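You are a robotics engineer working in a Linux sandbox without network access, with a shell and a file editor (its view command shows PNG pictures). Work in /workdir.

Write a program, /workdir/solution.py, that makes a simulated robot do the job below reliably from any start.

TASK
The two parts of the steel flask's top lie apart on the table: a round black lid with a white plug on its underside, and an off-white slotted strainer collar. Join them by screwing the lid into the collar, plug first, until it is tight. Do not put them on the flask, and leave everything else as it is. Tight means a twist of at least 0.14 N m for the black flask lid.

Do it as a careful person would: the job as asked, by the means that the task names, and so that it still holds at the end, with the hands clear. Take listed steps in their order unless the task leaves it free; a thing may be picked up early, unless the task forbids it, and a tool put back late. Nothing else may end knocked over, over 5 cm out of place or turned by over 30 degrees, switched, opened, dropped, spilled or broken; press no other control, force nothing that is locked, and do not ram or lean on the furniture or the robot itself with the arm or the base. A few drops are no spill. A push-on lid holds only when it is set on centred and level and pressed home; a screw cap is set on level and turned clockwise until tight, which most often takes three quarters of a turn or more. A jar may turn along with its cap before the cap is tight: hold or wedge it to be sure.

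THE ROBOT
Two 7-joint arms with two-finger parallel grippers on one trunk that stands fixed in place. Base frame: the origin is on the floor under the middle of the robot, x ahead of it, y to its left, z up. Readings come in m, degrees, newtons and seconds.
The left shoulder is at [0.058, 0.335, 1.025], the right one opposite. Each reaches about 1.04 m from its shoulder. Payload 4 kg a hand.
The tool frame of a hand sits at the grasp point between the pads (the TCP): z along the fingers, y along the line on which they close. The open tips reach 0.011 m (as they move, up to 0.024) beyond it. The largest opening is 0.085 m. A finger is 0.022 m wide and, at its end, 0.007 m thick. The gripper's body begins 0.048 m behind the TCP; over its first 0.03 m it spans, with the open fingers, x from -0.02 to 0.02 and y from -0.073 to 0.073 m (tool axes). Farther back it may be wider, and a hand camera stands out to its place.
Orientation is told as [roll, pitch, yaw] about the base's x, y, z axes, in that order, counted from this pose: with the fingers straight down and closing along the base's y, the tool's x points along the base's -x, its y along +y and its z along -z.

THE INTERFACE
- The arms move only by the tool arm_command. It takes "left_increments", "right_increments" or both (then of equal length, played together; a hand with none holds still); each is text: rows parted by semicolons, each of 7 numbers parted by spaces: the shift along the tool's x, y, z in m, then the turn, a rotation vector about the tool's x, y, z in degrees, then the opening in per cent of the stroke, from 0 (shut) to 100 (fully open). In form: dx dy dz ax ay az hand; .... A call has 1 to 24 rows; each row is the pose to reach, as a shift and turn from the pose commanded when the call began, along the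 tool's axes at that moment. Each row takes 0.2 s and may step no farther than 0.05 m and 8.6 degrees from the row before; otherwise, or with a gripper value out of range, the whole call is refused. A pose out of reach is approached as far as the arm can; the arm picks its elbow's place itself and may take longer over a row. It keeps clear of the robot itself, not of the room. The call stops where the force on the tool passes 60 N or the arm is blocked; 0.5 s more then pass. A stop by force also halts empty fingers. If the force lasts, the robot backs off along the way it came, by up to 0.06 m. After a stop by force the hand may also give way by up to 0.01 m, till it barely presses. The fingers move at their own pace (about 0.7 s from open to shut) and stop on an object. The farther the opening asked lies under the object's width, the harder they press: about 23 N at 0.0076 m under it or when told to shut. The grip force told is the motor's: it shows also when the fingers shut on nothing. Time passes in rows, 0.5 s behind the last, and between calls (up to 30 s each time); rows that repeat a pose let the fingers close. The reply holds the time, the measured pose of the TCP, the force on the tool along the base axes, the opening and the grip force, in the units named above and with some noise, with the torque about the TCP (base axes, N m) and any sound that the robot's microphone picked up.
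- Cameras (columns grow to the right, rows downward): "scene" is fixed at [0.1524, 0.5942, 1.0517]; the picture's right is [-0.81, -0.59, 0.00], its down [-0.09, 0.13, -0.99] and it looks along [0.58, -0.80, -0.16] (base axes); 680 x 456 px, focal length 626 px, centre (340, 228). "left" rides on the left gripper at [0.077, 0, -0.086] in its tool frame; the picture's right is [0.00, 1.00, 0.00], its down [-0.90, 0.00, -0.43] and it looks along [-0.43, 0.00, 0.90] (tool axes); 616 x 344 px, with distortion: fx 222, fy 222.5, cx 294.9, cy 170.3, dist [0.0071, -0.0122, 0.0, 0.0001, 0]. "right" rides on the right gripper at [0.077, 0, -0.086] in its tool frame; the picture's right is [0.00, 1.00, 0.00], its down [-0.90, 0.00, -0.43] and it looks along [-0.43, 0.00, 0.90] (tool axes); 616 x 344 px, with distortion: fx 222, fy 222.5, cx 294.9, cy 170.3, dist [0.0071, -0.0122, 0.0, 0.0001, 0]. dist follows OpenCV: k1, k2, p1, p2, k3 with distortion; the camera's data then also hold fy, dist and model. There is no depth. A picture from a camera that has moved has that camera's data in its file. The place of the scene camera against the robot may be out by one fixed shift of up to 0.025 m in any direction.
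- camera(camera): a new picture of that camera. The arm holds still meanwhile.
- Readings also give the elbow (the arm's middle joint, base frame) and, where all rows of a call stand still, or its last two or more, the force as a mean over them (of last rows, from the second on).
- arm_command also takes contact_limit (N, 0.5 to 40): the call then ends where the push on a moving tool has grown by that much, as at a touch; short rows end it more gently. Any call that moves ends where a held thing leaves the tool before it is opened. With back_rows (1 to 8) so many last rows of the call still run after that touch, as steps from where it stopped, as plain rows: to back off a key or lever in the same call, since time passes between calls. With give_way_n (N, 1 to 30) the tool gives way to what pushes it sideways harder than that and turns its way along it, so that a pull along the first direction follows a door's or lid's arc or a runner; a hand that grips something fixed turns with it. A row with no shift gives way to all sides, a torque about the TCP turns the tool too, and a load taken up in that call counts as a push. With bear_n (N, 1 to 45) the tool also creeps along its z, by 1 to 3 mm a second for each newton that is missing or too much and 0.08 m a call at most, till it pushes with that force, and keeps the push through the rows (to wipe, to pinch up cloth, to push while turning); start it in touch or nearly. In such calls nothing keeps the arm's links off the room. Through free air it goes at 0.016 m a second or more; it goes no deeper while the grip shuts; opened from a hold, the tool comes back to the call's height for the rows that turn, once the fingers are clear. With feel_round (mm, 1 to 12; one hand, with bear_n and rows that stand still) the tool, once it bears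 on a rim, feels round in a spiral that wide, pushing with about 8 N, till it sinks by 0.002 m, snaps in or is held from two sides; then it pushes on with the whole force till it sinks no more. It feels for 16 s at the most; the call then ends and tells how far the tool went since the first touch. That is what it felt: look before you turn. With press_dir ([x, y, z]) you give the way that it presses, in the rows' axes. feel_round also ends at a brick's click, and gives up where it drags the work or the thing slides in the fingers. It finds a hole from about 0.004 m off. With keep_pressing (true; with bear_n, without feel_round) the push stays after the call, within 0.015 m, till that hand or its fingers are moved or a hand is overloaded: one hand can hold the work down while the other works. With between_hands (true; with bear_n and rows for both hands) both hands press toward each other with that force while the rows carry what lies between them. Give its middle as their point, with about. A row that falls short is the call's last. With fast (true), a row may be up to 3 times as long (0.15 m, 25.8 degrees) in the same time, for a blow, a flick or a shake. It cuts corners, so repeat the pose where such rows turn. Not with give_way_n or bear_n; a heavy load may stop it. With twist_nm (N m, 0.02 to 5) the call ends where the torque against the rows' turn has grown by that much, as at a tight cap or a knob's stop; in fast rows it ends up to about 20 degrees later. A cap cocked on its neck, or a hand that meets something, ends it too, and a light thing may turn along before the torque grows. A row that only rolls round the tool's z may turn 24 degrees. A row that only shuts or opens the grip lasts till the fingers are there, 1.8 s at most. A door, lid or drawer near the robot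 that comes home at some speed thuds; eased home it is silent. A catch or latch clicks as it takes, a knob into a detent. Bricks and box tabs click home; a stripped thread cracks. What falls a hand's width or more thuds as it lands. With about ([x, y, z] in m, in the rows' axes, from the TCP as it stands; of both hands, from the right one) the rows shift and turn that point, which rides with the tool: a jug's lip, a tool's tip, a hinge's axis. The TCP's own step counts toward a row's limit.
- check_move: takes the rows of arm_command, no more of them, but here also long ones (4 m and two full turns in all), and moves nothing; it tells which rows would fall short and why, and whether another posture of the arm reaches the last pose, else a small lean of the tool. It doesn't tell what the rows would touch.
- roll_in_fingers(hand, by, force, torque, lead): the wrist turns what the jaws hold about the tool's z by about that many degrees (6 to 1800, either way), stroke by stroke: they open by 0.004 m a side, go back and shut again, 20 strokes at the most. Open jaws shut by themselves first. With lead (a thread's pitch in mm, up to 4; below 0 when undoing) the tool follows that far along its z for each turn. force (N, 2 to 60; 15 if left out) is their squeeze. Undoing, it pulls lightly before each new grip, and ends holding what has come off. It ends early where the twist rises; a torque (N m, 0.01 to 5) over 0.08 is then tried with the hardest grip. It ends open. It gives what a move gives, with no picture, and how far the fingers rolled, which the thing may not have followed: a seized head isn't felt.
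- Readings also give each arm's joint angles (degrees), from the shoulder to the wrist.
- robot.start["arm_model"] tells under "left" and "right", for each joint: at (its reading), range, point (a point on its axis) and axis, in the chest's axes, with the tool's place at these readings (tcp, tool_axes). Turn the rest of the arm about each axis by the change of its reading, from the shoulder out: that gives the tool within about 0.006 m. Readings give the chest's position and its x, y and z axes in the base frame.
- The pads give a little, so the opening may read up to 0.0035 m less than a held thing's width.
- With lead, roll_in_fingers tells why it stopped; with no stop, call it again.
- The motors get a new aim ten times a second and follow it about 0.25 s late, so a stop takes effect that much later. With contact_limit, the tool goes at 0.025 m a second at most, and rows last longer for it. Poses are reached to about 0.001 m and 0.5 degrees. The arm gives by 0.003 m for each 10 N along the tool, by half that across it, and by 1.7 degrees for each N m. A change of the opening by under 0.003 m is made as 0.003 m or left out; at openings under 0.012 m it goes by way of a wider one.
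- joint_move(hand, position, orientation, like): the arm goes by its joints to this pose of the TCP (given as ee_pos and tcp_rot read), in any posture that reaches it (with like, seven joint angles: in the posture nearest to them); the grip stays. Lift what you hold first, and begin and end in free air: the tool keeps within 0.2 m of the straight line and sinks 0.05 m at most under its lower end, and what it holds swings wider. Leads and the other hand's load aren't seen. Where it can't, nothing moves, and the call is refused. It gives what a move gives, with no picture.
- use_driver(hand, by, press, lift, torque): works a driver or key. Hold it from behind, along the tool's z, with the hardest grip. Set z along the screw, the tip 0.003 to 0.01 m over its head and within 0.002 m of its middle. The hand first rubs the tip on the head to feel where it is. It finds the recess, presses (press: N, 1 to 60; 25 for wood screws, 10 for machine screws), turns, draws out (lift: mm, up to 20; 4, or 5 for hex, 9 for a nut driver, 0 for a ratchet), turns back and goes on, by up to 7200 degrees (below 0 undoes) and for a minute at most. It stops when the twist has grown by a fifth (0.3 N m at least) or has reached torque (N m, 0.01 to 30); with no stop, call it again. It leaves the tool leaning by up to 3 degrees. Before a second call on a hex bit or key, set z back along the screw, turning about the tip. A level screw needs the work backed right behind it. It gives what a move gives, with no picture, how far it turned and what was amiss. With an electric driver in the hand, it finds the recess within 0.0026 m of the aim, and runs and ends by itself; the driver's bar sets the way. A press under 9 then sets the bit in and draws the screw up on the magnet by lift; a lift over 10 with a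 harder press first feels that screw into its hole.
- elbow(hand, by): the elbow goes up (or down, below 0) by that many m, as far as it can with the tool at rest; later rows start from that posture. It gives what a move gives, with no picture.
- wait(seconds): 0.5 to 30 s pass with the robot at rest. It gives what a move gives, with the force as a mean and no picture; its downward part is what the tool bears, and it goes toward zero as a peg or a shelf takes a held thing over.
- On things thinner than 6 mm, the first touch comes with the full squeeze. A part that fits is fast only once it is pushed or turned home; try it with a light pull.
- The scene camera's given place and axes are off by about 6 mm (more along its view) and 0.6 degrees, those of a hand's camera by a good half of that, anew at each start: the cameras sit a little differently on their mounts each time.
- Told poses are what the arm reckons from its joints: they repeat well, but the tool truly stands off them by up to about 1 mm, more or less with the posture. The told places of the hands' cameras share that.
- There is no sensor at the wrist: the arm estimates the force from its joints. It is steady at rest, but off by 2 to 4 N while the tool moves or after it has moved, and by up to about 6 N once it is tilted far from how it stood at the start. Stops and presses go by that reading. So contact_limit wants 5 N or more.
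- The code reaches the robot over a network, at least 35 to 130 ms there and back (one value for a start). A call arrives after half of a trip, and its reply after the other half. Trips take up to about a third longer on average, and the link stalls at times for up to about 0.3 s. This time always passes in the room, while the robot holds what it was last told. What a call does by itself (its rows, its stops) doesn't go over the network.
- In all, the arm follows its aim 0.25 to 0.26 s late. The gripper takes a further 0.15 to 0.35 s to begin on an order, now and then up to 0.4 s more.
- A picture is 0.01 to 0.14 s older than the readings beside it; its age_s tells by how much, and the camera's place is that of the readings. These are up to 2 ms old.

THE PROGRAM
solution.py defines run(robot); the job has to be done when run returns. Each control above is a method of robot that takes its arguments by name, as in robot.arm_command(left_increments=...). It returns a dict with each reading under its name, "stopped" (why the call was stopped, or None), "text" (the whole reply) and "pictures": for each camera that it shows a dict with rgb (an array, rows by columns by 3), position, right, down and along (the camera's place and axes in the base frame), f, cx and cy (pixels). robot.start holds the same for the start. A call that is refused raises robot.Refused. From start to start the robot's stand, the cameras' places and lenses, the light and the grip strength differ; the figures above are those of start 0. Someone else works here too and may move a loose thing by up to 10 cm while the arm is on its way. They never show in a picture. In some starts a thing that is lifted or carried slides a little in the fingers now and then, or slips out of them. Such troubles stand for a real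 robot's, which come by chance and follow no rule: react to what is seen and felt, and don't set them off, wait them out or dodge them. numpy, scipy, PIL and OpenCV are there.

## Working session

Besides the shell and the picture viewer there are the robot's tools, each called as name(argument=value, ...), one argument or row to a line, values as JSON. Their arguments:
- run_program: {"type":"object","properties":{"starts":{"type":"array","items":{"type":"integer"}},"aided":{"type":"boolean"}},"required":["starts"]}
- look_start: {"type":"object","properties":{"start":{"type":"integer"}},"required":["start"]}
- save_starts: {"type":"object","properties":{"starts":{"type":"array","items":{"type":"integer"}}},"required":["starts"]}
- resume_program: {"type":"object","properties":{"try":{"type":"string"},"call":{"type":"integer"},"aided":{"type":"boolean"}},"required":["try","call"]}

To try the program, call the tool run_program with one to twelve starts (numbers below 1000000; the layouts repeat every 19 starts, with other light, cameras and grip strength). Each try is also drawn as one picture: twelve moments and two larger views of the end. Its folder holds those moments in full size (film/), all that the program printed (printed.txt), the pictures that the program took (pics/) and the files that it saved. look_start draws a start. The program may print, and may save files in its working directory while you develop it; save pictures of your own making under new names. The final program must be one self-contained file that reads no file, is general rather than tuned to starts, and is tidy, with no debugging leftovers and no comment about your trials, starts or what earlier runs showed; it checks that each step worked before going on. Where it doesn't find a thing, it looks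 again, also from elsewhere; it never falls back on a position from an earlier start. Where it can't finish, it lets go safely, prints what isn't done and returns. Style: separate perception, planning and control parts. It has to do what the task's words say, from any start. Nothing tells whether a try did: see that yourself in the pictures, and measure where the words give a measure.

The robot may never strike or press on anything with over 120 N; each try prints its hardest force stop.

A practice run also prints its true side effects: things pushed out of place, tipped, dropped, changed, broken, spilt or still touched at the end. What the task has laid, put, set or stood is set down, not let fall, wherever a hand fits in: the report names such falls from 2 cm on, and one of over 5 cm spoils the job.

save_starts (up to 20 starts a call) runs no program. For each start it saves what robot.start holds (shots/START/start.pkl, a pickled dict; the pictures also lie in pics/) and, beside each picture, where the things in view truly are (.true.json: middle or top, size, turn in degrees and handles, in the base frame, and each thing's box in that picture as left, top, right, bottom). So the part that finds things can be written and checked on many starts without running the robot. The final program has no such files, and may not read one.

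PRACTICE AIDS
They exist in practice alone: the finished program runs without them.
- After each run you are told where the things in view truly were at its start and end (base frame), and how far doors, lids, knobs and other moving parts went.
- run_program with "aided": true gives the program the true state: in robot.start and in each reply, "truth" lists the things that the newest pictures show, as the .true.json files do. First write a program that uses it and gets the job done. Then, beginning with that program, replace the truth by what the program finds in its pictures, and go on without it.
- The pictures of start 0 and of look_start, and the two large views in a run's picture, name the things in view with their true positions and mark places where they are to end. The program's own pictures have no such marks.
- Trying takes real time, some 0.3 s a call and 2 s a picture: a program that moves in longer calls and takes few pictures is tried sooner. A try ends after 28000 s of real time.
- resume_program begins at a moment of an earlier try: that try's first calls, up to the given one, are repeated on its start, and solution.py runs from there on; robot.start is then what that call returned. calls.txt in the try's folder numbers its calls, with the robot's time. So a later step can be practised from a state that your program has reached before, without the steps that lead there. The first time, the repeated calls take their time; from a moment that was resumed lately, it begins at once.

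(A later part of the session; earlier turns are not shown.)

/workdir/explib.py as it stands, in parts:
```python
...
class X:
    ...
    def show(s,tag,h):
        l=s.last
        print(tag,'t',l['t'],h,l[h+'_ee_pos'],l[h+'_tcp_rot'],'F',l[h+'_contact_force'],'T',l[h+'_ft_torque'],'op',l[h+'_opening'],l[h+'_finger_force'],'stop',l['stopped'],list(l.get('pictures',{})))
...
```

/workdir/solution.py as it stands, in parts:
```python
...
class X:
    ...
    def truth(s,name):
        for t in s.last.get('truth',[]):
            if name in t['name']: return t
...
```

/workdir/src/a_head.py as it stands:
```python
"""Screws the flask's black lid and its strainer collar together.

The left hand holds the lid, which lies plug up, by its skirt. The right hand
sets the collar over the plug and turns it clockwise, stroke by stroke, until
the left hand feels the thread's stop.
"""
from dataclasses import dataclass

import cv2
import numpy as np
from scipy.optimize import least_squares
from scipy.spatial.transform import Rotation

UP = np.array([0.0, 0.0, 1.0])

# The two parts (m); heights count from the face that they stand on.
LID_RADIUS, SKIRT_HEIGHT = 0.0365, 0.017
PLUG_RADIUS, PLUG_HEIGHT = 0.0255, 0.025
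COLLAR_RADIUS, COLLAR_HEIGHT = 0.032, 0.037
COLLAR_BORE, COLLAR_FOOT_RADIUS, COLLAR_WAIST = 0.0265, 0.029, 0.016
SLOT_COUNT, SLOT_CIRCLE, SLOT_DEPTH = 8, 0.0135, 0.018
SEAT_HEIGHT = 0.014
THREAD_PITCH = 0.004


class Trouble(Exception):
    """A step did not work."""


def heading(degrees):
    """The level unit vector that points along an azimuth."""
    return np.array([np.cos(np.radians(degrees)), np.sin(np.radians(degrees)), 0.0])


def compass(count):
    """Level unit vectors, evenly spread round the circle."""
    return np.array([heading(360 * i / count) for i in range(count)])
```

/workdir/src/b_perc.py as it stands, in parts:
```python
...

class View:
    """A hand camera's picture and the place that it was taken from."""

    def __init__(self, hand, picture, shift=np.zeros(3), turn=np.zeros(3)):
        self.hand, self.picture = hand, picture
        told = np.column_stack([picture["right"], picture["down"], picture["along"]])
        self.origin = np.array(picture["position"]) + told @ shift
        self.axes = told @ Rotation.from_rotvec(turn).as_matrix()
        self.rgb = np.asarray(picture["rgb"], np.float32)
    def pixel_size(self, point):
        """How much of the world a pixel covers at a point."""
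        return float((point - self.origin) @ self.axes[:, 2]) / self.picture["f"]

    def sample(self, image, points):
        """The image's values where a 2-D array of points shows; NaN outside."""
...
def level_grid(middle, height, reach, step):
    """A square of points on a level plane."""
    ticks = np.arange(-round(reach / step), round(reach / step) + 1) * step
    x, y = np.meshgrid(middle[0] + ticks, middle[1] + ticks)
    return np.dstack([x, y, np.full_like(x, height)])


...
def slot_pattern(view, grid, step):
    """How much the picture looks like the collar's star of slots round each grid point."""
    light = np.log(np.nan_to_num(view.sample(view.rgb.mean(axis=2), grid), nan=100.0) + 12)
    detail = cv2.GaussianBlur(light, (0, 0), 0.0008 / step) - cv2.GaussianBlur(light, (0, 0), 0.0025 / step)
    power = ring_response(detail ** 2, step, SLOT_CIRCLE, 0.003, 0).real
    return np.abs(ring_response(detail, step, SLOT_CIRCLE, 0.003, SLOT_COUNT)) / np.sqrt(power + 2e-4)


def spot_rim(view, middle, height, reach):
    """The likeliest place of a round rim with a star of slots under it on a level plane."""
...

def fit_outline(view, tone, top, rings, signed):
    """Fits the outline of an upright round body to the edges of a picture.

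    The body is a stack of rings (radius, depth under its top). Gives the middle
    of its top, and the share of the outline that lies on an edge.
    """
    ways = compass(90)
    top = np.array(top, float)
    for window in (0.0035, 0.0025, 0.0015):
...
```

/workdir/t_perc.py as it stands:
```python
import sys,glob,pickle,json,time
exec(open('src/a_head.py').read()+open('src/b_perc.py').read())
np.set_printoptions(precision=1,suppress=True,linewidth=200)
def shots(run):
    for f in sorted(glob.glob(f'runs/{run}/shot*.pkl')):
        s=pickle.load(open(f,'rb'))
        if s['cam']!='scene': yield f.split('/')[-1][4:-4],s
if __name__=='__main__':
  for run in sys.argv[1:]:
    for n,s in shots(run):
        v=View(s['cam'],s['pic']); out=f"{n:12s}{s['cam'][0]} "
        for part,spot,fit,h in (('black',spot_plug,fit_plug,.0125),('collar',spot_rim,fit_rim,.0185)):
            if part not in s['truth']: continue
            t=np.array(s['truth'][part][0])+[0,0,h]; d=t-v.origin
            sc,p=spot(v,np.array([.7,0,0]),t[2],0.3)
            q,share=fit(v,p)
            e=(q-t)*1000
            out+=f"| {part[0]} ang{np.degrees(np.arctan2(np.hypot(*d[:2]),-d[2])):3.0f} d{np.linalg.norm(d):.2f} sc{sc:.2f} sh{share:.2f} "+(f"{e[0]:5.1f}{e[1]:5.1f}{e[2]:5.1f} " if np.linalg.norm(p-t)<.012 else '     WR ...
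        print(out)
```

View /workdir/pics/crop.jpg

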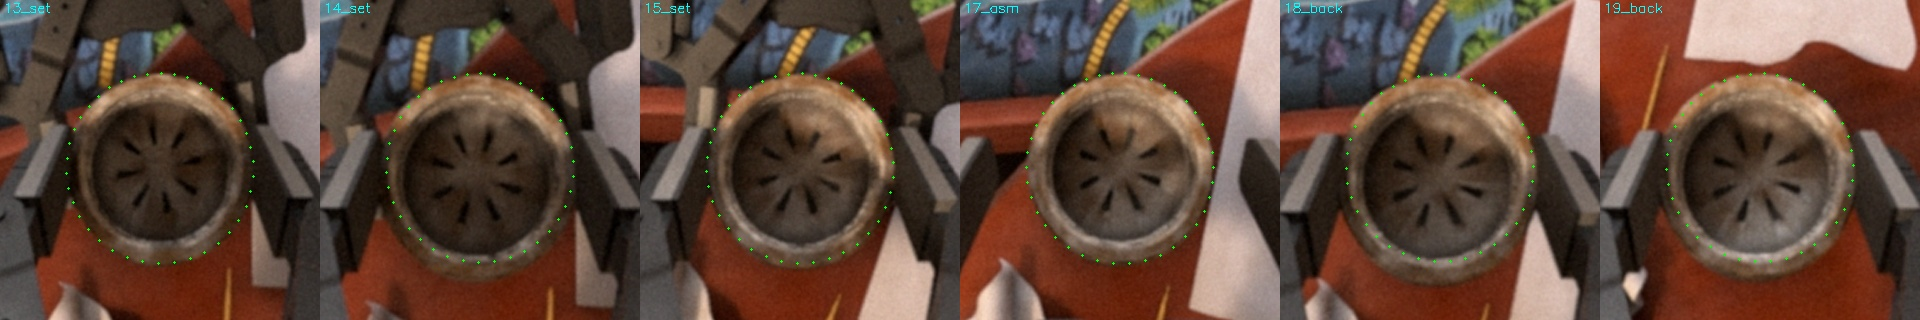

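```bash
cd /workdir && python3 - <<'EOF'
s=open('src/b_perc.py').read()
i=s.index('def fit_outline')
s=s[:i]+'''def edge_profiles(view, tone, top, rings, offsets):
    """Edge strengths across the outline that an upright round body would show.

    The body is a stack of rings (radius, depth under its top). A tone with one
    channel has to fall outward; with more, any change counts.
    """
    ways = compass(OUTLINE_POINTS)
    circles = np.array([top - depth * UP + radius * ways for radius, depth in rings]) - view.origin
    circles *= (top[2] - view.origin[2]) / circles[..., 2:]
    outline = view.origin + circles[np.argmax((circles * ways).sum(axis=2), axis=0), np.arange(len(ways))]
    points = outline[:, None] + offsets[None, :, None] * ways[:, None]
    span = max(0.7 * view.pixel_size(top), 0.0005) * ways[:, None]
    drop = np.nan_to_num(view.sample(tone, points - span) - view.sample(tone, points + span))
    return np.linalg.norm(drop, axis=2) if drop.ndim == 3 else np.maximum(drop, 0)


def fit_outline(view, tone, top, rings):
    """Fits a round body's outline to a picture, starting from a guess of its top's middle.

    Gives that middle, and the share of the outline that lies on an edge.
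    """
    model = np.column_stack([compass(OUTLINE_POINTS)[:, :2], np.ones(OUTLINE_POINTS)])

    def moved(point, change):
        point = point + [change[0], change[1], 0]
        return view.origin + (point - view.origin) * rings[0][0] / (rings[0][0] + change[2])

    step = 0.0005
    strength = edge_profiles(view, tone, top, rings, np.arange(-16, 17) * step)
    strength /= strength + np.median(strength.max(axis=1)) + 1e-6
    changes = np.mgrid[-7:8, -7:8, -4:5].reshape(3, -1).T
    votes = strength[np.arange(OUTLINE_POINTS), np.rint(changes @ model.T).astype(int) + 16].sum(axis=1)
    top = moved(top, changes[np.argmax(votes)] * step)

    for _ in range(2):
        slack = max(0.5 * view.pixel_size(top), 0.0004)
        offsets = np.linspace(-4, 4, 33) * slack
        strength = edge_profiles(view, tone, top, rings, offsets)
        peak = strength.max(axis=1)
        crest = np.maximum(strength - 0.7 * peak[:, None], 0) + 1e-9
        found = (crest * offsets).sum(axis=1) / crest.sum(axis=1)
        trust = np.clip(peak / max(np.median(peak), 1e-3), 0, 1) * (peak > 0.04)
        miss = found
        for _ in range(6):
            weight = trust / np.sqrt(1 + (miss / slack) ** 4)
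            change = np.linalg.lstsq(model * weight[:, None], found * weight, rcond=None)[0]
            miss = found - model @ change
        top = moved(top, change)
    return top, float(np.mean((np.abs(miss) < 1.5 * slack) & (trust > 0.3)))


def fit_plug(view, top):
    white = view.rgb.min(axis=2)
    brightest = np.nanmax(view.sample(white, top + 0.6 * PLUG_RADIUS * compass(12)[None]), initial=1.0)
    return fit_outline(view, white / brightest, top, [(PLUG_RADIUS, 0.0)])


def fit_rim(view, top):
    red, green, blue = np.moveaxis(cv2.GaussianBlur(view.rgb, (0, 0), 0.6) + 12, 2, 0)
    tone = np.dstack([np.sqrt(green / 255), 0.5 * np.log(red / green), 0.3 * np.log(blue / green)])
    rings = [(COLLAR_RADIUS, 0.0), (COLLAR_RADIUS, COLLAR_HEIGHT - COLLAR_WAIST),
             (COLLAR_FOOT_RADIUS, COLLAR_HEIGHT)]
    return fit_outline(view, tone, top, rings)


def collar_axis(view, top):
    """The way from the middle of the collar's slots to the middle of its rim."""
    step = 0.0004
    grid = level_grid(top, top[2] - SLOT_DEPTH, 0.03, step)
    score = slot_pattern(view, grid, step) * (np.linalg.norm(grid[..., :2] - top[:2], axis=2) < 0.009)
    weight = np.maximum(score - 0.8 * score.max(), 0) + 1e-12
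    axis = top - (grid * weight[..., None]).sum(axis=(0, 1)) / weight.sum()
    return axis / np.linalg.norm(axis)


'''
s=s.replace('''class View:''','''OUTLINE_POINTS = 90


class View:''')
open('src/b_perc.py','w').write(s)
EOF
cat > t_cons.py <<'EOF'
from t_perc import *
# consistency of in-hand / close rim fits, per run
for run in ['011_start7','013_start21','013_start22','013_start23','013_start24','013_start25']:
    out=[]
    for n,s in shots(run):
        if 'collar' not in s['truth'] or s['cam']!='right': continue
        v=View(s['cam'],s['pic']); t=np.array(s['truth']['collar'][0])+[0,0,.0185]
        if np.linalg.norm(t-v.origin)>.2: continue
        sc,p=spot_rim(v,t,t[2],0.015)
        q,sh=fit_rim(v,p); a=collar_axis(v,q); e=(q-t)*1000
        out.append(f"{n[:2]}:{e[0]:.1f},{e[1]:.1f},{e[2]:.1f}/{sh:.2f}/{np.degrees(np.arccos(a[2])):.0f}")
    print(run,' '.join(out))
EOF
python3 t_cons.py
```

```text
011_start7 09:-3.2,1.4,-0.1/0.97/0 10:-3.4,1.4,0.1/0.96/0 11:-3.1,1.9,-1.0/0.97/1 12:-3.2,1.5,-1.5/0.80/1 13:-3.9,-0.4,-1.6/0.67/1 14:-2.5,-0.3,-2.4/0.70/2 16:-2.8,3.0,-3.4/0.84/4 18:-4.2,1.1,-0.0/0.86/1
013_start21 08:4.1,1.0,-2.4/0.98/1 09:3.6,1.3,-3.3/0.96/1 10:3.3,0.7,-4.3/0.80/1 11:2.8,1.7,-3.1/0.73/1 12:3.2,2.3,-3.2/0.72/1 13:3.2,0.7,-3.7/0.76/1 14:3.2,0.4,-3.2/0.78/0 15:3.1,1.6,-3.3/0.70/1 17:2.7,1.7,-3.1/0.88/0 18:3.6,1.5,-2.8/0.69/1 19:3.6,1.4,-3.2/0.66/0
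013_start22 08:-0.9,-1.0,7.6/0.92/0 09:-1.3,-0.7,6.4/0.91/1 10:-1.6,-0.5,5.5/0.89/1 11:-0.0,-1.1,6.3/0.71/2 12:-0.8,-1.7,7.5/0.68/1 13:-1.6,-1.3,6.4/0.74/1 14:-1.5,-1.3,7.4/0.71/1 15:-0.4,-2.3,7.1/0.64/1 17:-1.2,-1.3,6.9/0.81/0 18:-1.2,-1.6,6.5/0.69/1 19:-0.8,-1.4,6.9/0.62/2
013_start23 08:2.4,-0.4,-0.2/0.96/1 09:2.8,-0.7,-2.1/1.00/1 10:2.3,-0.5,-3.6/0.82/1 11:2.7,-0.4,-2.7/0.72/1 12:2.2,-0.2,-2.3/0.69/1 13:2.9,-1.2,-3.0/0.76/0 14:1.8,-0.3,-2.4/0.83/0 15:2.5,0.1,-2.4/0.69/0 17:2.1,-0.8,-2.3/0.91/0 18:1.9,0.1,-2.6/0.73/0 19:2.5,-0.6,-2.7/0.72/0
013_start24 08:3.7,3.4,6.8/0.96/1 09:3.7,3.7,4.3/1.00/1 10:3.4,3.1,3.3/0.81/1 11:2.8,4.4,3.7/0.76/1 12:2.2,3.7,4.5/0.67/0 13:3.0,3.3,3.6/0.78/1 14:3.4,3.5,4.5/0.79/0 15:1.6,3.5,4.6/0.69/1 18:2.2,3.0,4.6/0.69/1 19:3.1,3.7,5.2/0.67/0
013_start25 08:1.6,3.3,-2.9/0.96/1 09:1.3,3.9,-4.3/0.96/1 10:1.0,3.0,-5.4/0.82/1 11:-0.4,3.7,-5.9/0.73/2 12:0.5,3.3,-3.7/0.63/1 13:1.1,3.5,-4.3/0.71/1 14:0.9,2.6,-3.3/0.68/0 15:0.1,3.4,-4.9/0.69/2 17:0.4,3.5,-4.9/0.77/1 18:1.2,4.3,-5.5/0.78/2 19:1.7,3.6,-6.1/0.88/2
```

```bash
cd /workdir && cat > src/c_world.py <<'EOF'
@dataclass(frozen=True)
class Part:
    """How a part is recognised by its round top."""
    name: str
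    height: float
    radius: float
    spot: object
    fit: object
    sure_score: float
    edge_error: float


LID = Part("lid", PLUG_HEIGHT, PLUG_RADIUS, spot_plug, fit_plug, 0.6, 0.8)
COLLAR = Part("collar", COLLAR_HEIGHT, COLLAR_RADIUS, spot_rim, fit_rim, 0.18, 0.4)


@dataclass
class Sighting:
    """The middle of a part's top as one picture shows it."""
    part: Part
    view: View
    top: np.ndarray
    score: float
    share: float

    @property
    def sure(self):
        return self.score >= self.part.sure_score and self.share >= 0.5

    @property
    def clean(self):
        return self.score >= 0.5 * self.part.sure_score and self.share >= 0.8

    def covariance(self):
        ray, pixel = self.top - self.view.origin, self.view.pixel_size(self.top)
        across = np.hypot(0.4 * pixel, 0.0006)
        scale = np.hypot(self.part.edge_error * pixel, 0.0004) / self.part.radius
        return across ** 2 * np.eye(3) + scale ** 2 * np.outer(ray, ray)


def sight(part, view, guess, reach):
    """The best match for a part whose top is at the guess's height and within reach of it."""
    score, top = part.spot(view, guess, guess[2], reach)
    if score <= 0:
        return Sighting(part, view, top, 0.0, 0.0)
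    top, share = part.fit(view, top)
    return Sighting(part, view, top, score, share)


def sight_at_any_height(part, view):
    """The best match for a part anywhere below the camera."""
    drops = 0.18 * 1.1 ** np.arange(13)
    guesses = [view.origin + drop * np.array([*view.axes[:2, 2], -1.0]) for drop in drops]
    return max((sight(part, view, guess, drop) for guess, drop in zip(guesses, drops)),
               key=lambda seen: seen.score * seen.share)


class World:
    """A Kalman filter of the cameras' mounting errors, the table's height and the parts' places."""

    MOUNT = {"left": 0, "right": 6}
    TABLE = 12
    PLACE = {"lid": 13, "collar": 15}

    def __init__(self):
        self.state = np.zeros(17)
        self.covariance = np.diag(np.square(([0.004] * 3 + [0.006] * 3) * 2 + [10.0] * 5))

    @property
    def table(self):
        return self.state[self.TABLE]

    def view(self, hand, picture):
        mount = self.state[self.MOUNT[hand]:][:6]
        return View(hand, picture, mount[:3], mount[3:])

    def place(self, part):
        """The middle of the face that the part stands on."""
        return np.append(self.state[self.PLACE[part.name]:][:2], self.table)

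    def top(self, part):
        return self.place(part) + part.height * UP

    def forget(self, part):
        """Allows for the part having been moved."""
        index = self.PLACE[part.name]
        self.covariance[index:index + 2, index:index + 2] += np.eye(2)

    def _update(self, error, model, noise):
        spread = model @ self.covariance @ model.T + noise
        if error @ np.linalg.solve(spread, error) > 20:
            return False
        gain = self.covariance @ model.T @ np.linalg.inv(spread)
        keep = np.eye(len(self.state)) - gain @ model
        self.state = self.state + gain @ error
        self.covariance = keep @ self.covariance @ keep.T + gain @ noise @ gain.T
        return True

    def accept(self, seen):
        """Takes in a sighting of a part on the table, unless it contradicts what is known."""
        mount, index = self.MOUNT[seen.view.hand], self.PLACE[seen.part.name]
        model = np.zeros((3, len(self.state)))
        model[:, mount:mount + 3] = -seen.view.axes
        model[:, mount + 3:mount + 6] = np.cross(seen.top - seen.view.origin, seen.view.axes.T).T
        model[0, index] = model[1, index + 1] = model[2, self.TABLE] = 1
        return self._update(seen.top - self.top(seen.part), model, seen.covariance())

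    def accept_grip(self, part, pose):
        """Takes in that a part is midway between the fingers of a hand at this pose."""
        across = pose.axes[:, 1]
        model = np.zeros((1, len(self.state)))
        model[0, self.PLACE[part.name]:][:2] = across[:2]
        error = np.array([(pose.position - self.place(part))[:2] @ across[:2]])
        self._update(error, model, np.array([[0.0008 ** 2]]))


EOF
cat > src/d_plan.py <<'EOF'
# ------------------------------------------------------------------ planning

SHOULDERS = {"left": np.array([0.058, 0.335, 1.025]), "right": np.array([0.058, -0.335, 1.025])}
ARM_REACH, WRIST_TO_TCP = 0.728, 0.31
FINGER_WIDTH = 0.022
CAMERA_PLACE, CAMERA_AXIS = np.array([0.077, 0.0, -0.086]), np.array([-0.43, 0.0, 0.903])

# A hand's azimuth points from its fingers to its wrist; its lean counts from upright.
HOLD_AZIMUTH, HOLD_LEAN, HOLD_HEIGHT = 85, 64, 0.003
TURN_LEAN, TURN_HEIGHT = 45, 0.024
STROKE = 24
CARRY_HEIGHT, CRUISE_HEIGHT = 0.032, 0.26

# Joint angles that leave every joint room for the work, and places to look from.
POSTURES = {"left": [-20, 60, -25, 65, -35, 90, 110], "right": [-5, 50, -35, 75, -15, 45, 80]}
LOOKOUTS = {"left": [(0.60, 0.30), (0.45, 0.30), (0.65, 0.45)],
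            "right": [(0.60, -0.12), (0.70, -0.05), (0.55, 0.05), (0.45, -0.15), (0.65, -0.32)]}
LOOKOUT_HEIGHT = 1.04


@dataclass
class Pose:
    """A place of the TCP, with the tool's axes as columns."""
    position: np.ndarray
    axes: np.ndarray

    def moved(self, offset):
        return Pose(self.position + offset, self.axes)

    def at_height(self, height):
        return Pose(np.append(self.position[:2], height), self.axes)

    def turned(self, rotation, about):
        """Turned round a point by a rotation vector in degrees."""
        matrix = Rotation.from_rotvec(rotation, degrees=True).as_matrix()
        return Pose(about + matrix @ (self.position - about), matrix @ self.axes)

    def way_to(self, other):
        """The shift and the turn (degrees) to another pose, in this pose's axes."""
        turn = Rotation.from_matrix(self.axes.T @ other.axes).as_rotvec(degrees=True)
        return self.axes.T @ (other.position - self.position), turn


def leaning_axes(azimuth, lean):
    """Tool axes with level finger travel and the camera on the upper side."""
    back, lean = heading(azimuth), np.radians(lean)
    x = UP * np.sin(lean) - back * np.cos(lean)
    z = -UP * np.cos(lean) - back * np.sin(lean)
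    return np.column_stack([x, np.cross(z, x), z])


def fingertip_reach(opening):
    """How far the fingertips stand beyond the TCP at an opening."""
    return np.sqrt(0.057 ** 2 - (opening / 2 - 0.0047) ** 2) - 0.0314


def grip_pose(place, height, azimuth, lean, width):
    """The grip across an upright round thing with the fingers' lowest corners at a height on it."""
    axes = leaning_axes(azimuth, lean)
    corner = place + height * UP + 0.0015 * heading(azimuth)
    return Pose(corner + axes[:, 0] * FINGER_WIDTH / 2 - axes[:, 2] * fingertip_reach(width), axes)


def lid_grip(place, azimuth):
    return grip_pose(place, HOLD_HEIGHT, azimuth, HOLD_LEAN, 2 * LID_RADIUS)


def collar_grip(place, azimuth):
    return grip_pose(place, TURN_HEIGHT, azimuth, TURN_LEAN, 2 * COLLAR_RADIUS)


def lookouts(hand):
    axes = leaning_axes(HOLD_AZIMUTH, HOLD_LEAN) if hand == "left" else leaning_axes(HOLD_AZIMUTH + 170, TURN_LEAN)
    return [Pose(np.array([x, y, LOOKOUT_HEIGHT]), axes) for x, y in LOOKOUTS[hand]]


def viewpoint(target, azimuth, lean, distance):
    """The pose from which the hand's camera looks straight at a point."""
    axes = leaning_axes(azimuth, lean)
    return Pose(target - axes @ (CAMERA_PLACE + distance * CAMERA_AXIS), axes)


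def reachable(hand, pose):
    wrist = pose.position - WRIST_TO_TCP * pose.axes[:, 2]
    return np.linalg.norm(wrist - SHOULDERS[hand]) < ARM_REACH


def plan_hold(lid):
    """The left hand's azimuth at which both hands reach the lid from opposite sides, or None."""
    for azimuth in sorted(range(70, 121, 3), key=lambda value: abs(value - HOLD_AZIMUTH)):
        stroke_ends = [collar_grip(lid + SEAT_HEIGHT * UP, azimuth + 180 + side * STROKE / 2) for side in (-1, 1)]
        if reachable("left", lid_grip(lid, azimuth)) and all(reachable("right", end) for end in stroke_ends):
            return azimuth
    return None


def plan_pick(collar, wanted):
    """The right hand's azimuth for taking the collar, or None."""
    for azimuth in sorted(range(200, 301, 5), key=lambda value: abs(value - wanted)):
        if reachable("right", collar_grip(collar, azimuth)):
            return azimuth
    return None


EOF
cat > src/e_ctrl.py <<'EOF'
# ------------------------------------------------------------------- control

OPEN, LOOSE, SHUT = 100, 88, 0
TOUCH_FORCE = 6.0
TIGHT_TWIST = 0.45
ATTEMPTS = 5
FINGERS_DOWN = np.diag([-1.0, 1.0, -1.0])


class Rig:
    """The robot and its newest readings."""

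    def __init__(self, robot):
        self.robot = robot
        self.readings = dict(robot.start)

    def call(self, control, **arguments):
        try:
            reply = getattr(self.robot, control)(**arguments)
        except self.robot.Refused as refusal:
            raise Trouble(f"the robot refused a call: {refusal}") from refusal
        self.readings.update(reply)
        return reply


class Hand:
    """One arm with its gripper and camera."""

    def __init__(self, rig, side):
        self.rig, self.side, self.opening = rig, side, OPEN

    def read(self, name):
        return self.rig.readings[f"{self.side}_{name}"]

    @property
    def pose(self):
        axes = Rotation.from_euler("xyz", self.read("tcp_rot"), degrees=True).as_matrix() @ FINGERS_DOWN
        return Pose(np.array(self.read("ee_pos")), axes)

    def picture(self):
        return self.rig.call("camera", camera=self.side)["pictures"][self.side]

    def holds(self, radius):
        return self.opening == SHUT and abs(self.read("opening") - 2 * radius) < 0.006

    def _rows(self, ways):
        text = "; ".join(" ".join(f"{value:.5f}" for value in (*shift, *turn, self.opening)) for shift, turn in ways)
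        return {f"{self.side}_increments": text}

    def play(self, ways, **options):
        """Runs shifts and turns from the present pose; tells whether the call was stopped."""
        return bool(self.rig.call("arm_command", **self._rows(ways), **options)["stopped"])

    def grip(self, opening):
        self.opening = opening
        self.play([(np.zeros(3), np.zeros(3))])

    def glide(self, target, step, **options):
        """Goes straight toward a pose; tells whether it was stopped."""
        for _ in range(4):
            shift, turn = self.pose.way_to(target)
            count = max(1, int(np.ceil(max(np.linalg.norm(shift) / step, np.linalg.norm(turn) / 7))))
            stopped = self.play([(shift * i / count, turn * i / count) for i in range(1, min(count, 24) + 1)],
                                **options)
            if stopped or count <= 24:
                break
        return stopped

    def move(self, target, step=0.03):
        """Goes straight to a pose through free air."""
        if self.glide(target, step):
            raise Trouble(f"the {self.side} hand was stopped on its way")
        shift, turn = self.pose.way_to(target)
        if np.linalg.norm(shift) > 0.006 or np.linalg.norm(turn) > 4:
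            raise Trouble(f"the {self.side} hand fell short of a pose")

    def feel_toward(self, target, step):
        """Goes slowly toward a pose; tells whether it touched something first."""
        return self.glide(target, step, contact_limit=TOUCH_FORCE)

    def can_follow(self, poses):
        ways = [self.pose.way_to(pose) for pose in poses]
        return "fall short" not in self.rig.call("check_move", **self._rows(ways))["text"]

    def rise_to(self, height):
        if self.pose.position[2] < height - 0.005:
            self.glide(self.pose.at_height(height), 0.03)

    def take_posture(self, target):
        """Goes to a pose high in free air by the joints, into the working posture."""
        angles = Rotation.from_matrix(target.axes @ FINGERS_DOWN).as_euler("xyz", degrees=True)
        self.rig.call("joint_move", hand=self.side, position=target.position.tolist(),
                      orientation=angles.tolist(), like=POSTURES[self.side])
        self.move(target)

    def travel(self, target, cruise):
        """Goes to a pose by rising to a safe height, crossing, and coming straight down."""
        self.rise_to(cruise)
        above = target.at_height(max(cruise, target.position[2]))
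        if not self.can_follow([above, target]):
            self.take_posture(lookouts(self.side)[0])
            if not self.can_follow([above, target]):
                raise Trouble(f"the {self.side} arm cannot reach a pose")
        self.move(above)
        if target.position[2] < cruise:
            self.move(target)

    def screw(self, axis, degrees, step, sink=0.0, **options):
        """Turns clockwise round an upright axis along the thread; gives the degrees turned."""
        start = self.pose
        count = int(np.ceil(degrees / step))
        sink += THREAD_PITCH * degrees / 360
        self.play([start.way_to(start.turned(-UP * degrees * i / count, axis).moved(-UP * sink * i / count))
                   for i in range(1, count + 1)], **options)
        return -float(start.axes @ start.way_to(self.pose)[1] @ UP)


def attempt(step, recover):
    """Does a step, and after each failure recovers and tries it again."""
    for left in reversed(range(ATTEMPTS)):
        try:
            return step()
        except Trouble as trouble:
            if not left:
                raise
            print(f"Trying again: {trouble}.")
            recover()


class Job:
    """The steps of the task."""

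    def __init__(self, robot):
        self.rig = Rig(robot)
        self.left, self.right = Hand(self.rig, "left"), Hand(self.rig, "right")
        self.world = World()
        self.hold_azimuth = HOLD_AZIMUTH

    @property
    def cruise(self):
        return self.world.table + CRUISE_HEIGHT

    @property
    def turn_azimuth(self):
        return self.hold_azimuth + 180

    def do(self):
        self.survey()
        attempt(self.hold_lid, lambda: self.start_over(self.left, LID))
        attempt(self.mount_collar, lambda: self.start_over(self.right, COLLAR))
        self.tighten()
        self.let_go()

    # Looking

    def locate(self, part, hand, picture, reach=0.13):
        """Looks for a part in a picture, also where it may have been moved to."""
        seen = sight(part, self.world.view(hand.side, picture), self.world.top(part), reach)
        if not seen.sure:
            return False
        if self.world.accept(seen):
            return True
        self.world.forget(part)
        return self.world.accept(seen)

    def confirm(self, hand, picture, parts=(LID, COLLAR)):
        """Refines the estimates from parts that show cleanly where they are expected."""
        for part in parts:
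            seen = sight(part, self.world.view(hand.side, picture), self.world.top(part), 0.025)
            if seen.clean:
                self.world.accept(seen)

    def search(self, part, hands):
        """Looks for a part from one lookout after another."""
        self.world.forget(part)
        for hand in hands:
            for lookout in lookouts(hand.side):
                hand.travel(lookout, LOOKOUT_HEIGHT)
                picture = hand.picture()
                if self.world.table:
                    found = self.locate(part, hand, picture, 0.4) if self.world.place(part)[0] else False
                    view = self.world.view(hand.side, picture)
                    seen = sight(part, view, np.append(view.origin[:2], self.world.top(part)[2]), 0.4)
                else:
                    found, seen = False, sight_at_any_height(part, self.world.view(hand.side, picture))
                if found or (seen.sure and self.world.accept(seen)):
                    hand.travel(lookouts(hand.side)[0], LOOKOUT_HEIGHT)
                    return
            hand.travel(lookouts(hand.side)[0], LOOKOUT_HEIGHT)
        raise Trouble(f"the {part.name} is not to be seen")

    def survey(self):
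        """Finds both parts, and looks at them from several sides to calibrate the cameras."""
        for hand in (self.left, self.right):
            hand.rise_to(LOOKOUT_HEIGHT)
        for hand in (self.left, self.right):
            hand.take_posture(lookouts(hand.side)[0])
        self.search(LID, [self.left, self.right])
        self.search(COLLAR, [self.right, self.left])
        for hand in (self.right, self.left):
            self.confirm(hand, hand.picture())
        for azimuth, lean in ((150, 25), (HOLD_AZIMUTH, 0)):
            self.left.travel(viewpoint(self.world.top(LID), azimuth, lean, 0.26), self.cruise)
            self.confirm(self.left, self.left.picture())
        for hand in (self.right, self.left):
            self.confirm(hand, self.rig.robot.start["pictures"][hand.side])

    def start_over(self, hand, part):
        hand.grip(OPEN)
        self.search(part, [hand])

    # Gripping

    def take(self, hand, part, grip_at, radius):
        """Comes down on a part, checking on the way that it is still there, and grips it."""
        hand.travel(grip_at(self.world.place(part)).moved(0.10 * UP), self.cruise)
        for height in (0.045, 0.0):
            self.check_in_place(hand, part)
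            target = grip_at(self.world.place(part)).moved(height * UP)
            if height:
                hand.move(target)
                continue
            hand.move(target.moved(0.045 * UP))
            if hand.feel_toward(target, 0.005):
                if hand.pose.position[2] > target.position[2] + 0.005:
                    raise Trouble(f"the {hand.side} hand met something over the {part.name}")
                hand.move(hand.pose.moved(0.002 * UP))
        self.check_in_place(hand, part)
        hand.grip(SHUT)
        self.world.forget(part)
        if not hand.holds(radius):
            raise Trouble(f"the {hand.side} hand missed the {part.name}")
        self.locate(part, hand, hand.picture(), 0.02)
        self.world.accept_grip(part, hand.pose)

    def check_in_place(self, hand, part):
        before = self.world.place(part)
        if not self.locate(part, hand, hand.picture()):
            raise Trouble(f"the {part.name} is not where it was")
        if np.linalg.norm(self.world.place(part) - before) > 0.012:
            raise Trouble(f"the {part.name} has been moved")

    def hold_lid(self):
        azimuth = plan_hold(self.world.place(LID))
        if azimuth is None:
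            raise Trouble("the lid is out of reach")
        self.hold_azimuth = azimuth
        self.take(self.left, LID, lambda place: lid_grip(place, azimuth), LID_RADIUS)

    # Setting the collar on

    def collar_in_hand(self, expected):
        """The middle of the held collar's rim, and its axis."""
        if not self.right.holds(COLLAR_RADIUS):
            raise Trouble("the collar slipped out")
        view = self.world.view("right", self.right.picture())
        seen = sight(COLLAR, view, expected, 0.02)
        if not seen.sure:
            raise Trouble("the collar does not sit right in the fingers")
        return seen.top, collar_axis(view, seen.top)

    def mount_collar(self):
        right = self.right
        start_azimuth = self.turn_azimuth + STROKE / 2 - 2
        right.travel(collar_grip(self.world.place(LID), start_azimuth).moved(0.06 * UP), self.cruise)
        if not self.locate(LID, right, right.picture(), 0.02):
            raise Trouble("the plug is not to be seen")
        azimuth = plan_pick(self.world.place(COLLAR), self.turn_azimuth - 10)
        if azimuth is None:
            raise Trouble("the collar is out of reach")
        self.take(right, COLLAR, lambda place: collar_grip(place, azimuth), COLLAR_RADIUS)

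        gripped = right.pose
        top, _ = self.collar_in_hand(self.world.top(COLLAR))
        bias = (self.world.top(COLLAR) - top)[2]
        in_hand = gripped.axes.T @ (top - gripped.position)
        right.move(gripped.moved(CARRY_HEIGHT * UP), 0.012)
        lid = self.world.place(LID)
        right.move(collar_grip(lid, start_azimuth).moved(CARRY_HEIGHT * UP), 0.015)

        for _ in range(3):
            pose = right.pose
            top, axis = self.collar_in_hand(pose.position + pose.axes @ in_hand)
            in_hand = pose.axes.T @ (top - pose.position)
            tilt = np.degrees(np.cross(axis, UP)) @ pose.axes[:, 1]
            righting = pose.axes[:, 1] * tilt * (abs(tilt) > 3)
            foot = top + bias * UP - COLLAR_HEIGHT * Rotation.from_rotvec(-righting, degrees=True).apply(UP)
            aim = lid + (PLUG_HEIGHT + 0.005) * UP
            if np.linalg.norm((aim - foot)[:2]) < 0.0012 and not righting.any():
                break
            right.move(pose.turned(righting, foot).moved(aim - foot))
            foot = aim
        above = right.pose
        right.feel_toward(above.moved((lid[2] + SEAT_HEIGHT - 0.004 - foot[2]) * UP), 0.002)
        height = foot[2] - lid[2] + (right.pose.position - above.position)[2]
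        if height > (SEAT_HEIGHT + PLUG_HEIGHT) / 2:
            raise Trouble("the collar did not go over the plug")

    # Screwing

    def tighten(self):
        left, right = self.left, self.right
        lid = self.world.place(LID)
        turned = right.screw(lid, STROKE - 2, 4, sink=0.001)
        stops = 0
        while stops < 2:
            if turned > 540:
                raise Trouble("the thread does not come to a stop")
            right.grip(LOOSE)
            seat = lid + (SEAT_HEIGHT - THREAD_PITCH * min(turned / 360, 1)) * UP
            right.move(collar_grip(seat, self.turn_azimuth + STROKE / 2))
            unloaded = left.read("ft_torque")[2]
            right.grip(SHUT)
            if not (right.holds(COLLAR_RADIUS) and left.holds(LID_RADIUS)):
                raise Trouble("a part has left the fingers")
            swept = right.screw(lid, STROKE, 3, twist_nm=0.4)
            for _ in range(int((STROKE - swept) / 2)):
                if unloaded - left.read("ft_torque")[2] >= TIGHT_TWIST:
                    break
                swept += right.screw(lid, 2, 2)
            twist = unloaded - left.read("ft_torque")[2]
            stops = stops + 1 if twist >= TIGHT_TWIST else 0
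            turned += swept
            self.note(f"{swept:.0f}:{twist:.2f}")
        print(f"Tight after {turned:.0f} degrees, at a twist of {twist:.2f} N m.")

    def note(self, text):
        pass

    def let_go(self):
        for hand in (self.right, self.left):
            hand.grip(OPEN)
        for hand in (self.right, self.left):
            hand.rise_to(self.cruise - (0.12 if hand is self.left else 0.08))


def run(robot):
    job = Job(robot)
    try:
        job.do()
    except Trouble as trouble:
        print(f"Not done: {trouble}.")
        job.let_go()
EOF
cat > src/z_dev.py <<'EOF'


# ======== dev only
import pickle as _pk
_run=run
class _Spy:
    def __init__(s,robot):
        s.r=robot; s.start=robot.start; s.Refused=robot.Refused; s.n=0; s.truth={}; s.log=[]; s.see(robot.start,None); s.first=dict(s.truth)
        _pk.dump({k:v for k,v in robot.start.items()},open('start.pkl','wb'))
    def see(s,r,cam):
        for a in r.get('truth',[]):
            n=a['name']; c=np.array(a['centre'])
            if cam and n in s.truth and np.linalg.norm(c-s.truth[n][0])>0.012 and not ('collar' in n and s.held): print('MOVED',s.n,n,s.truth[n][0],c,a.get('tilt'))
            s.truth[n]=(c,a.get('tilt'),a.get('yaw'))
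    def __getattr__(s,name):
        def f(**k):
            r=getattr(s.r,name)(**k)
            if 'right_opening' in r: s.held=r['right_opening']<.08
            s.log.append((name,k,{a:b for a,b in r.items() if a not in('pictures','truth')}))
            if name=='camera':
                s.n+=1; s.see(r,k['camera'])
                t={n:(list(v[0]),v[1],v[2]) for m,v in s.truth.items() for n in('collar','black') if n in m}
                _pk.dump(dict(pic=r['pictures'][k['camera']],cam=k['camera'],truth=t,all=r.get('truth'),call=len(s.log)),open(f'shot{s.n:02d}_x.pkl','wb'))
            if r.get('stopped') and 'changed by' not in r['stopped'] and 'twist' not in r['stopped'] and 'torque' not in r['stopped']: print('STOP',len(s.log),r['stopped'][:90])
            return r
        return f
    def t(s,n): return [v for m,v in s.truth.items() if n in m][0]
def run(robot):
    spy=_Spy(robot); notes=[]
    Job.note=lambda self,t: notes.append(t)
    def wrap(name):
        f=getattr(Job,name)
        def g(self,*a,**k):
            try: return f(self,*a,**k)
            finally:
                if spy.truth:
                    if name in('mount_collar','tighten'): spy.camera(camera='right')
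                    w=self.world; e=lambda p,n:np.round((w.place(p)-spy.t(n)[0])[:2]*1000,1)
                    c,l=spy.t('collar'),spy.t('black')
                    if name in('survey','hold_lid'): print(name,len(spy.log),'T',round((w.table-.74)*1000,1),'lid',e(LID,'black'),'col',e(COLLAR,'collar'),[int(a) for a in self.left.read('joint angles')],self.left.read('finger_force'),self.left.pose.position[2])
                    else: print(name,len(spy.log),'T',round((w.table-.74)*1000,1),'lid',e(LID,'black'),'c-l',np.round((c[0]-l[0])*1000),c[1],l[1],'rel',(l[2]-c[2])%360,[int(a) for a in self.right.read('joint angles')])
        setattr(Job,name,g)
    for n in('survey','hold_lid','mount_collar','tighten'): wrap(n)
    try: _run(spy)
    finally:
        print(' '.join(notes)); _pk.dump(spy.log,open('log.pkl','wb'))
EOF
cat > build.sh <<'EOF'
#!/bin/bash
# build.sh [dev]
cd /workdir; cat src/[a-e]*.py > solution.py; [ "$1" = dev ] && cat src/z_dev.py >> solution.py; python3 -c "import ast;ast.parse(open('solution.py').read())"
EOF
chmod +x build.sh; ./build.sh dev
```

```text
(no output)
```

run_program(
  starts=[20,26],
  aided=true,
)

```text
start 20: the program ran to its end; ended at 201 s after 140 calls; force stops 0; side effects: none; picture: runs/015_start20/film.png
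truly, at the start (base frame, m): white strainer collar middle [0.736, -0.002, 0.758], turned -90.0 degrees; wipe pack lid middle [0.685, -0.205, 0.79], turned to -0.0 degrees (shut 0.0, open 150.0); wet wipe pack middle [0.685, -0.205, 0.766], turned -158.0 degrees; black flask lid middle [0.694, 0.128, 0.752], turned -90.0 degrees; crumpled wipe middle [0.641, -0.002, 0.748], its own corners [[0.618, 0.064, 0.745], [0.59, -0.021, 0.75], [0.663, -0.08, 0.749], [0.656, 0.081, 0.743]], 51% lying open; used toothpick middle [0.697, 0.052, 0.741], turned -114.0 degrees; folded wipe middle [0.796, 0.134, 0.74], its own corners [[0.861, 0.198, 0.74], [0.828, 0.036, 0.74], [0.77, 0.058, 0.74], [0.855, 0.194, 0.741]], 63% lying open; steel flask middle [0.871, -0.03, 0.846], turned 150.0 degrees
truly, at the end (base frame, m): 
truly, parts that move: wipe pack lid turns from 0 (shut) to 150 (open) degrees: -0 at the start, -0 to -0 on the way, -0 at the end; flat remote channel up key slides from 0 (shut) to 1 (open) mm: -0 at the start, -0 to -0 on the way, -0 at the end; flat remote channel down key slides from 0 (shut) to 1 (open) mm: -0 at the start, -0 to -0 on the way, -0 at the end; flat remote mute key slides from 0 (shut) to 1 (open) mm: -0 at the start, -0 to -0 on the way, -0 at the end; flat remote back key slides from 0 (shut) to 1 (open) mm: -0 at the start, -0 to -0 on the way, -0 at the end; flat remote brighter key slides from 0 (shut) to 1 (open) mm: -0 at the start, -0 to -0 on the way, -0 at the end; flat remote number nine key slides from 0 (shut) to 1 (open) mm: -0 at the start, -0 to -0 on the way, -0 at the end; flat remote number six key slides from 0 (shut) to 1 (open) mm: -0 at the start, -0 to -0 on the way, -0 at the end
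survey 27 T -2.5 lid [0.2 1.6] col [0.7 1.6] [24, 58, 16, 35, -14, 86, 80] 0.1 0.9114
hold_lid 39 T -1.7 lid [-0.4 -0. ] col [0.7 0.8] [-11, 82, -10, 45, -51, 79, 126] 35.9 0.7573
mount_collar 61 T -1.7 lid [-0.3 -0.3] c-l [ 0.  0. 20.] 180 180 rel 340.0 [11, 77, -30, 38, -17, 57, 86]
Tight after 371 degrees, at a twist of 0.88 N m.
tighten 136 T -1.7 lid [2.7 0.7] c-l [ 0.  0. 16.] 180 180 rel 340.0 [10, 78, -38, 38, -7, 57, 82]
24:-0.04 24:-0.02 23:-0.09 24:-0.04 24:-0.08 24:0.05 24:-0.06 24:0.02 24:-0.04 24:0.09 24:0.02 24:0.11 24:0.07 24:-0.02 14:0.76 2:0.88

start 26: the program ran to its end; ended at 183 s after 136 calls; force stops 0; side effects: none; picture: runs/015_start26/film.png
truly, at the start (base frame, m): white strainer collar middle [0.736, -0.002, 0.758], turned -90.0 degrees; wipe pack lid middle [0.685, -0.205, 0.79], turned to -0.0 degrees (shut 0.0, open 150.0); wet wipe pack middle [0.685, -0.206, 0.766], turned -158.0 degrees; black flask lid middle [0.694, 0.128, 0.752], turned -90.0 degrees; crumpled wipe middle [0.641, -0.002, 0.748], its own corners [[0.618, 0.064, 0.745], [0.59, -0.021, 0.75], [0.663, -0.08, 0.749], [0.656, 0.081, 0.743]], 51% lying open; used toothpick middle [0.698, 0.052, 0.741], turned -114.0 degrees; folded wipe middle [0.796, 0.134, 0.74], its own corners [[0.861, 0.198, 0.74], [0.828, 0.036, 0.74], [0.77, 0.058, 0.74], [0.855, 0.193, 0.741]], 63% lying open; steel flask middle [0.871, -0.03, 0.846], turned 150.0 degrees
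truly, at the end (base frame, m): white strainer collar middle [0.692, 0.126, 0.769], turned -77.0 degrees; black flask lid middle [0.692, 0.126, 0.752], turned -98.0 degrees; used toothpick middle [0.698, 0.052, 0.741], turned -114.0 degrees; folded wipe middle [0.796, 0.134, 0.74], its own corners [[0.861, 0.198, 0.74], [0.828, 0.036, 0.74], [0.77, 0.058, 0.74], [0.855, 0.193, 0.741]], 63% lying open; crumpled wipe middle [0.641, -0.002, 0.748], its own corners [[0.618, 0.064, 0.745], [0.59, -0.021, 0.75], [0.663, -0.08, 0.749], [0.656, 0.081, 0.743]], 51% lying open; steel flask middle [0.871, -0.03, 0.846], turned 150.0 degrees; water bottle middle [0.919, 0.045, 0.829], turned -90.0 degrees; flat remote brighter key middle [0.991, 0.177, 0.754], slid to -0.0 (shut 0.0, open 0.001); flat remote number nine key middle [0.993, 0.165, 0.754], slid to -0.0 (shut 0.0, open 0.001); flat remote number six key middle [0.995, 0.153, 0.754], slid to -0.0 (shut 0.0, open 0.001); flat remote number three key middle [0.996, 0.141, 0.754], slid to -0.0 (shut 0.0, open 0.001); flat remote power key middle [0.998, 0.127, 0.754], slid to -0.0 (shut 0.0, open 0.001); flat remote channel up key middle [0.981, 0.251, 0.754], slid to -0.0 (shut 0.0, open 0.001); flat remote channel down key middle [0.979, 0.263, 0.754], slid to -0.0 (shut 0.0, open 0.001); flat remote control middle [1.001, 0.209, 0.747], turned -82.0 degrees; battery cover middle [1.013, 0.213, 0.773], turned -75.0 degrees
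truly, parts that move: wipe pack lid turns from 0 (shut) to 150 (open) degrees: -0 at the start, -0 to -0 on the way, -0 at the end; flat remote channel up key slides from 0 (shut) to 1 (open) mm: -0 at the start, -0 to -0 on the way, -0 at the end; flat remote channel down key slides from 0 (shut) to 1 (open) mm: -0 at the start, -0 to -0 on the way, -0 at the end; flat remote mute key slides from 0 (shut) to 1 (open) mm: -0 at the start, -0 to -0 on the way, -0 at the end; flat remote back key slides from 0 (shut) to 1 (open) mm: -0 at the start, -0 to -0 on the way, -0 at the end; flat remote volume down key slides from 0 (shut) to 1 (open) mm: -0 at the start, -0 to -0 on the way, -0 at the end; flat remote brighter key slides from 0 (shut) to 1 (open) mm: -0 at the start, -0 to -0 on the way, -0 at the end; flat remote number nine key slides from 0 (shut) to 1 (open) mm: -0 at the start, -0 to -0 on the way, -0 at the end
survey 27 T -1.2 lid [-1.1 -1.1] col [-0.4 -0.4] [25, 58, 17, 36, -14, 86, 79] 0.2 0.9111
hold_lid 39 T -1.3 lid [-0.2 -2.9] col [ 0.1 -0.8] [-11, 81, -10, 46, -51, 78, 126] 20.0 0.759
mount_collar 61 T -1.3 lid [ 0.1 -2.7] c-l [ 0.  0. 20.] 180 180 rel 338.0 [11, 76, -30, 39, -17, 57, 87]
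Tight after 375 degrees, at a twist of 0.81 N m.
tighten 132 T -1.3 lid [ 1.1 -1.7] c-l [ 0.  0. 17.] 179 179 rel 339.0 [9, 77, -37, 41, -8, 53, 82]
24:0.03 24:-0.12 24:-0.15 24:0.16 24:0.03 24:0.28 23:-0.01 24:-0.10 24:0.24 24:-0.04 24:-0.02 24:0.06 24:0.12 23:0.08 17:0.45 4:0.81
```

```bash
cd /workdir && ls src
./build.sh dev && wc -l solution.py
```

```text
a_head.py
b_perc.py
c_world.py
d_plan.py
e_ctrl.py
z_dev.py
837 solution.py
```

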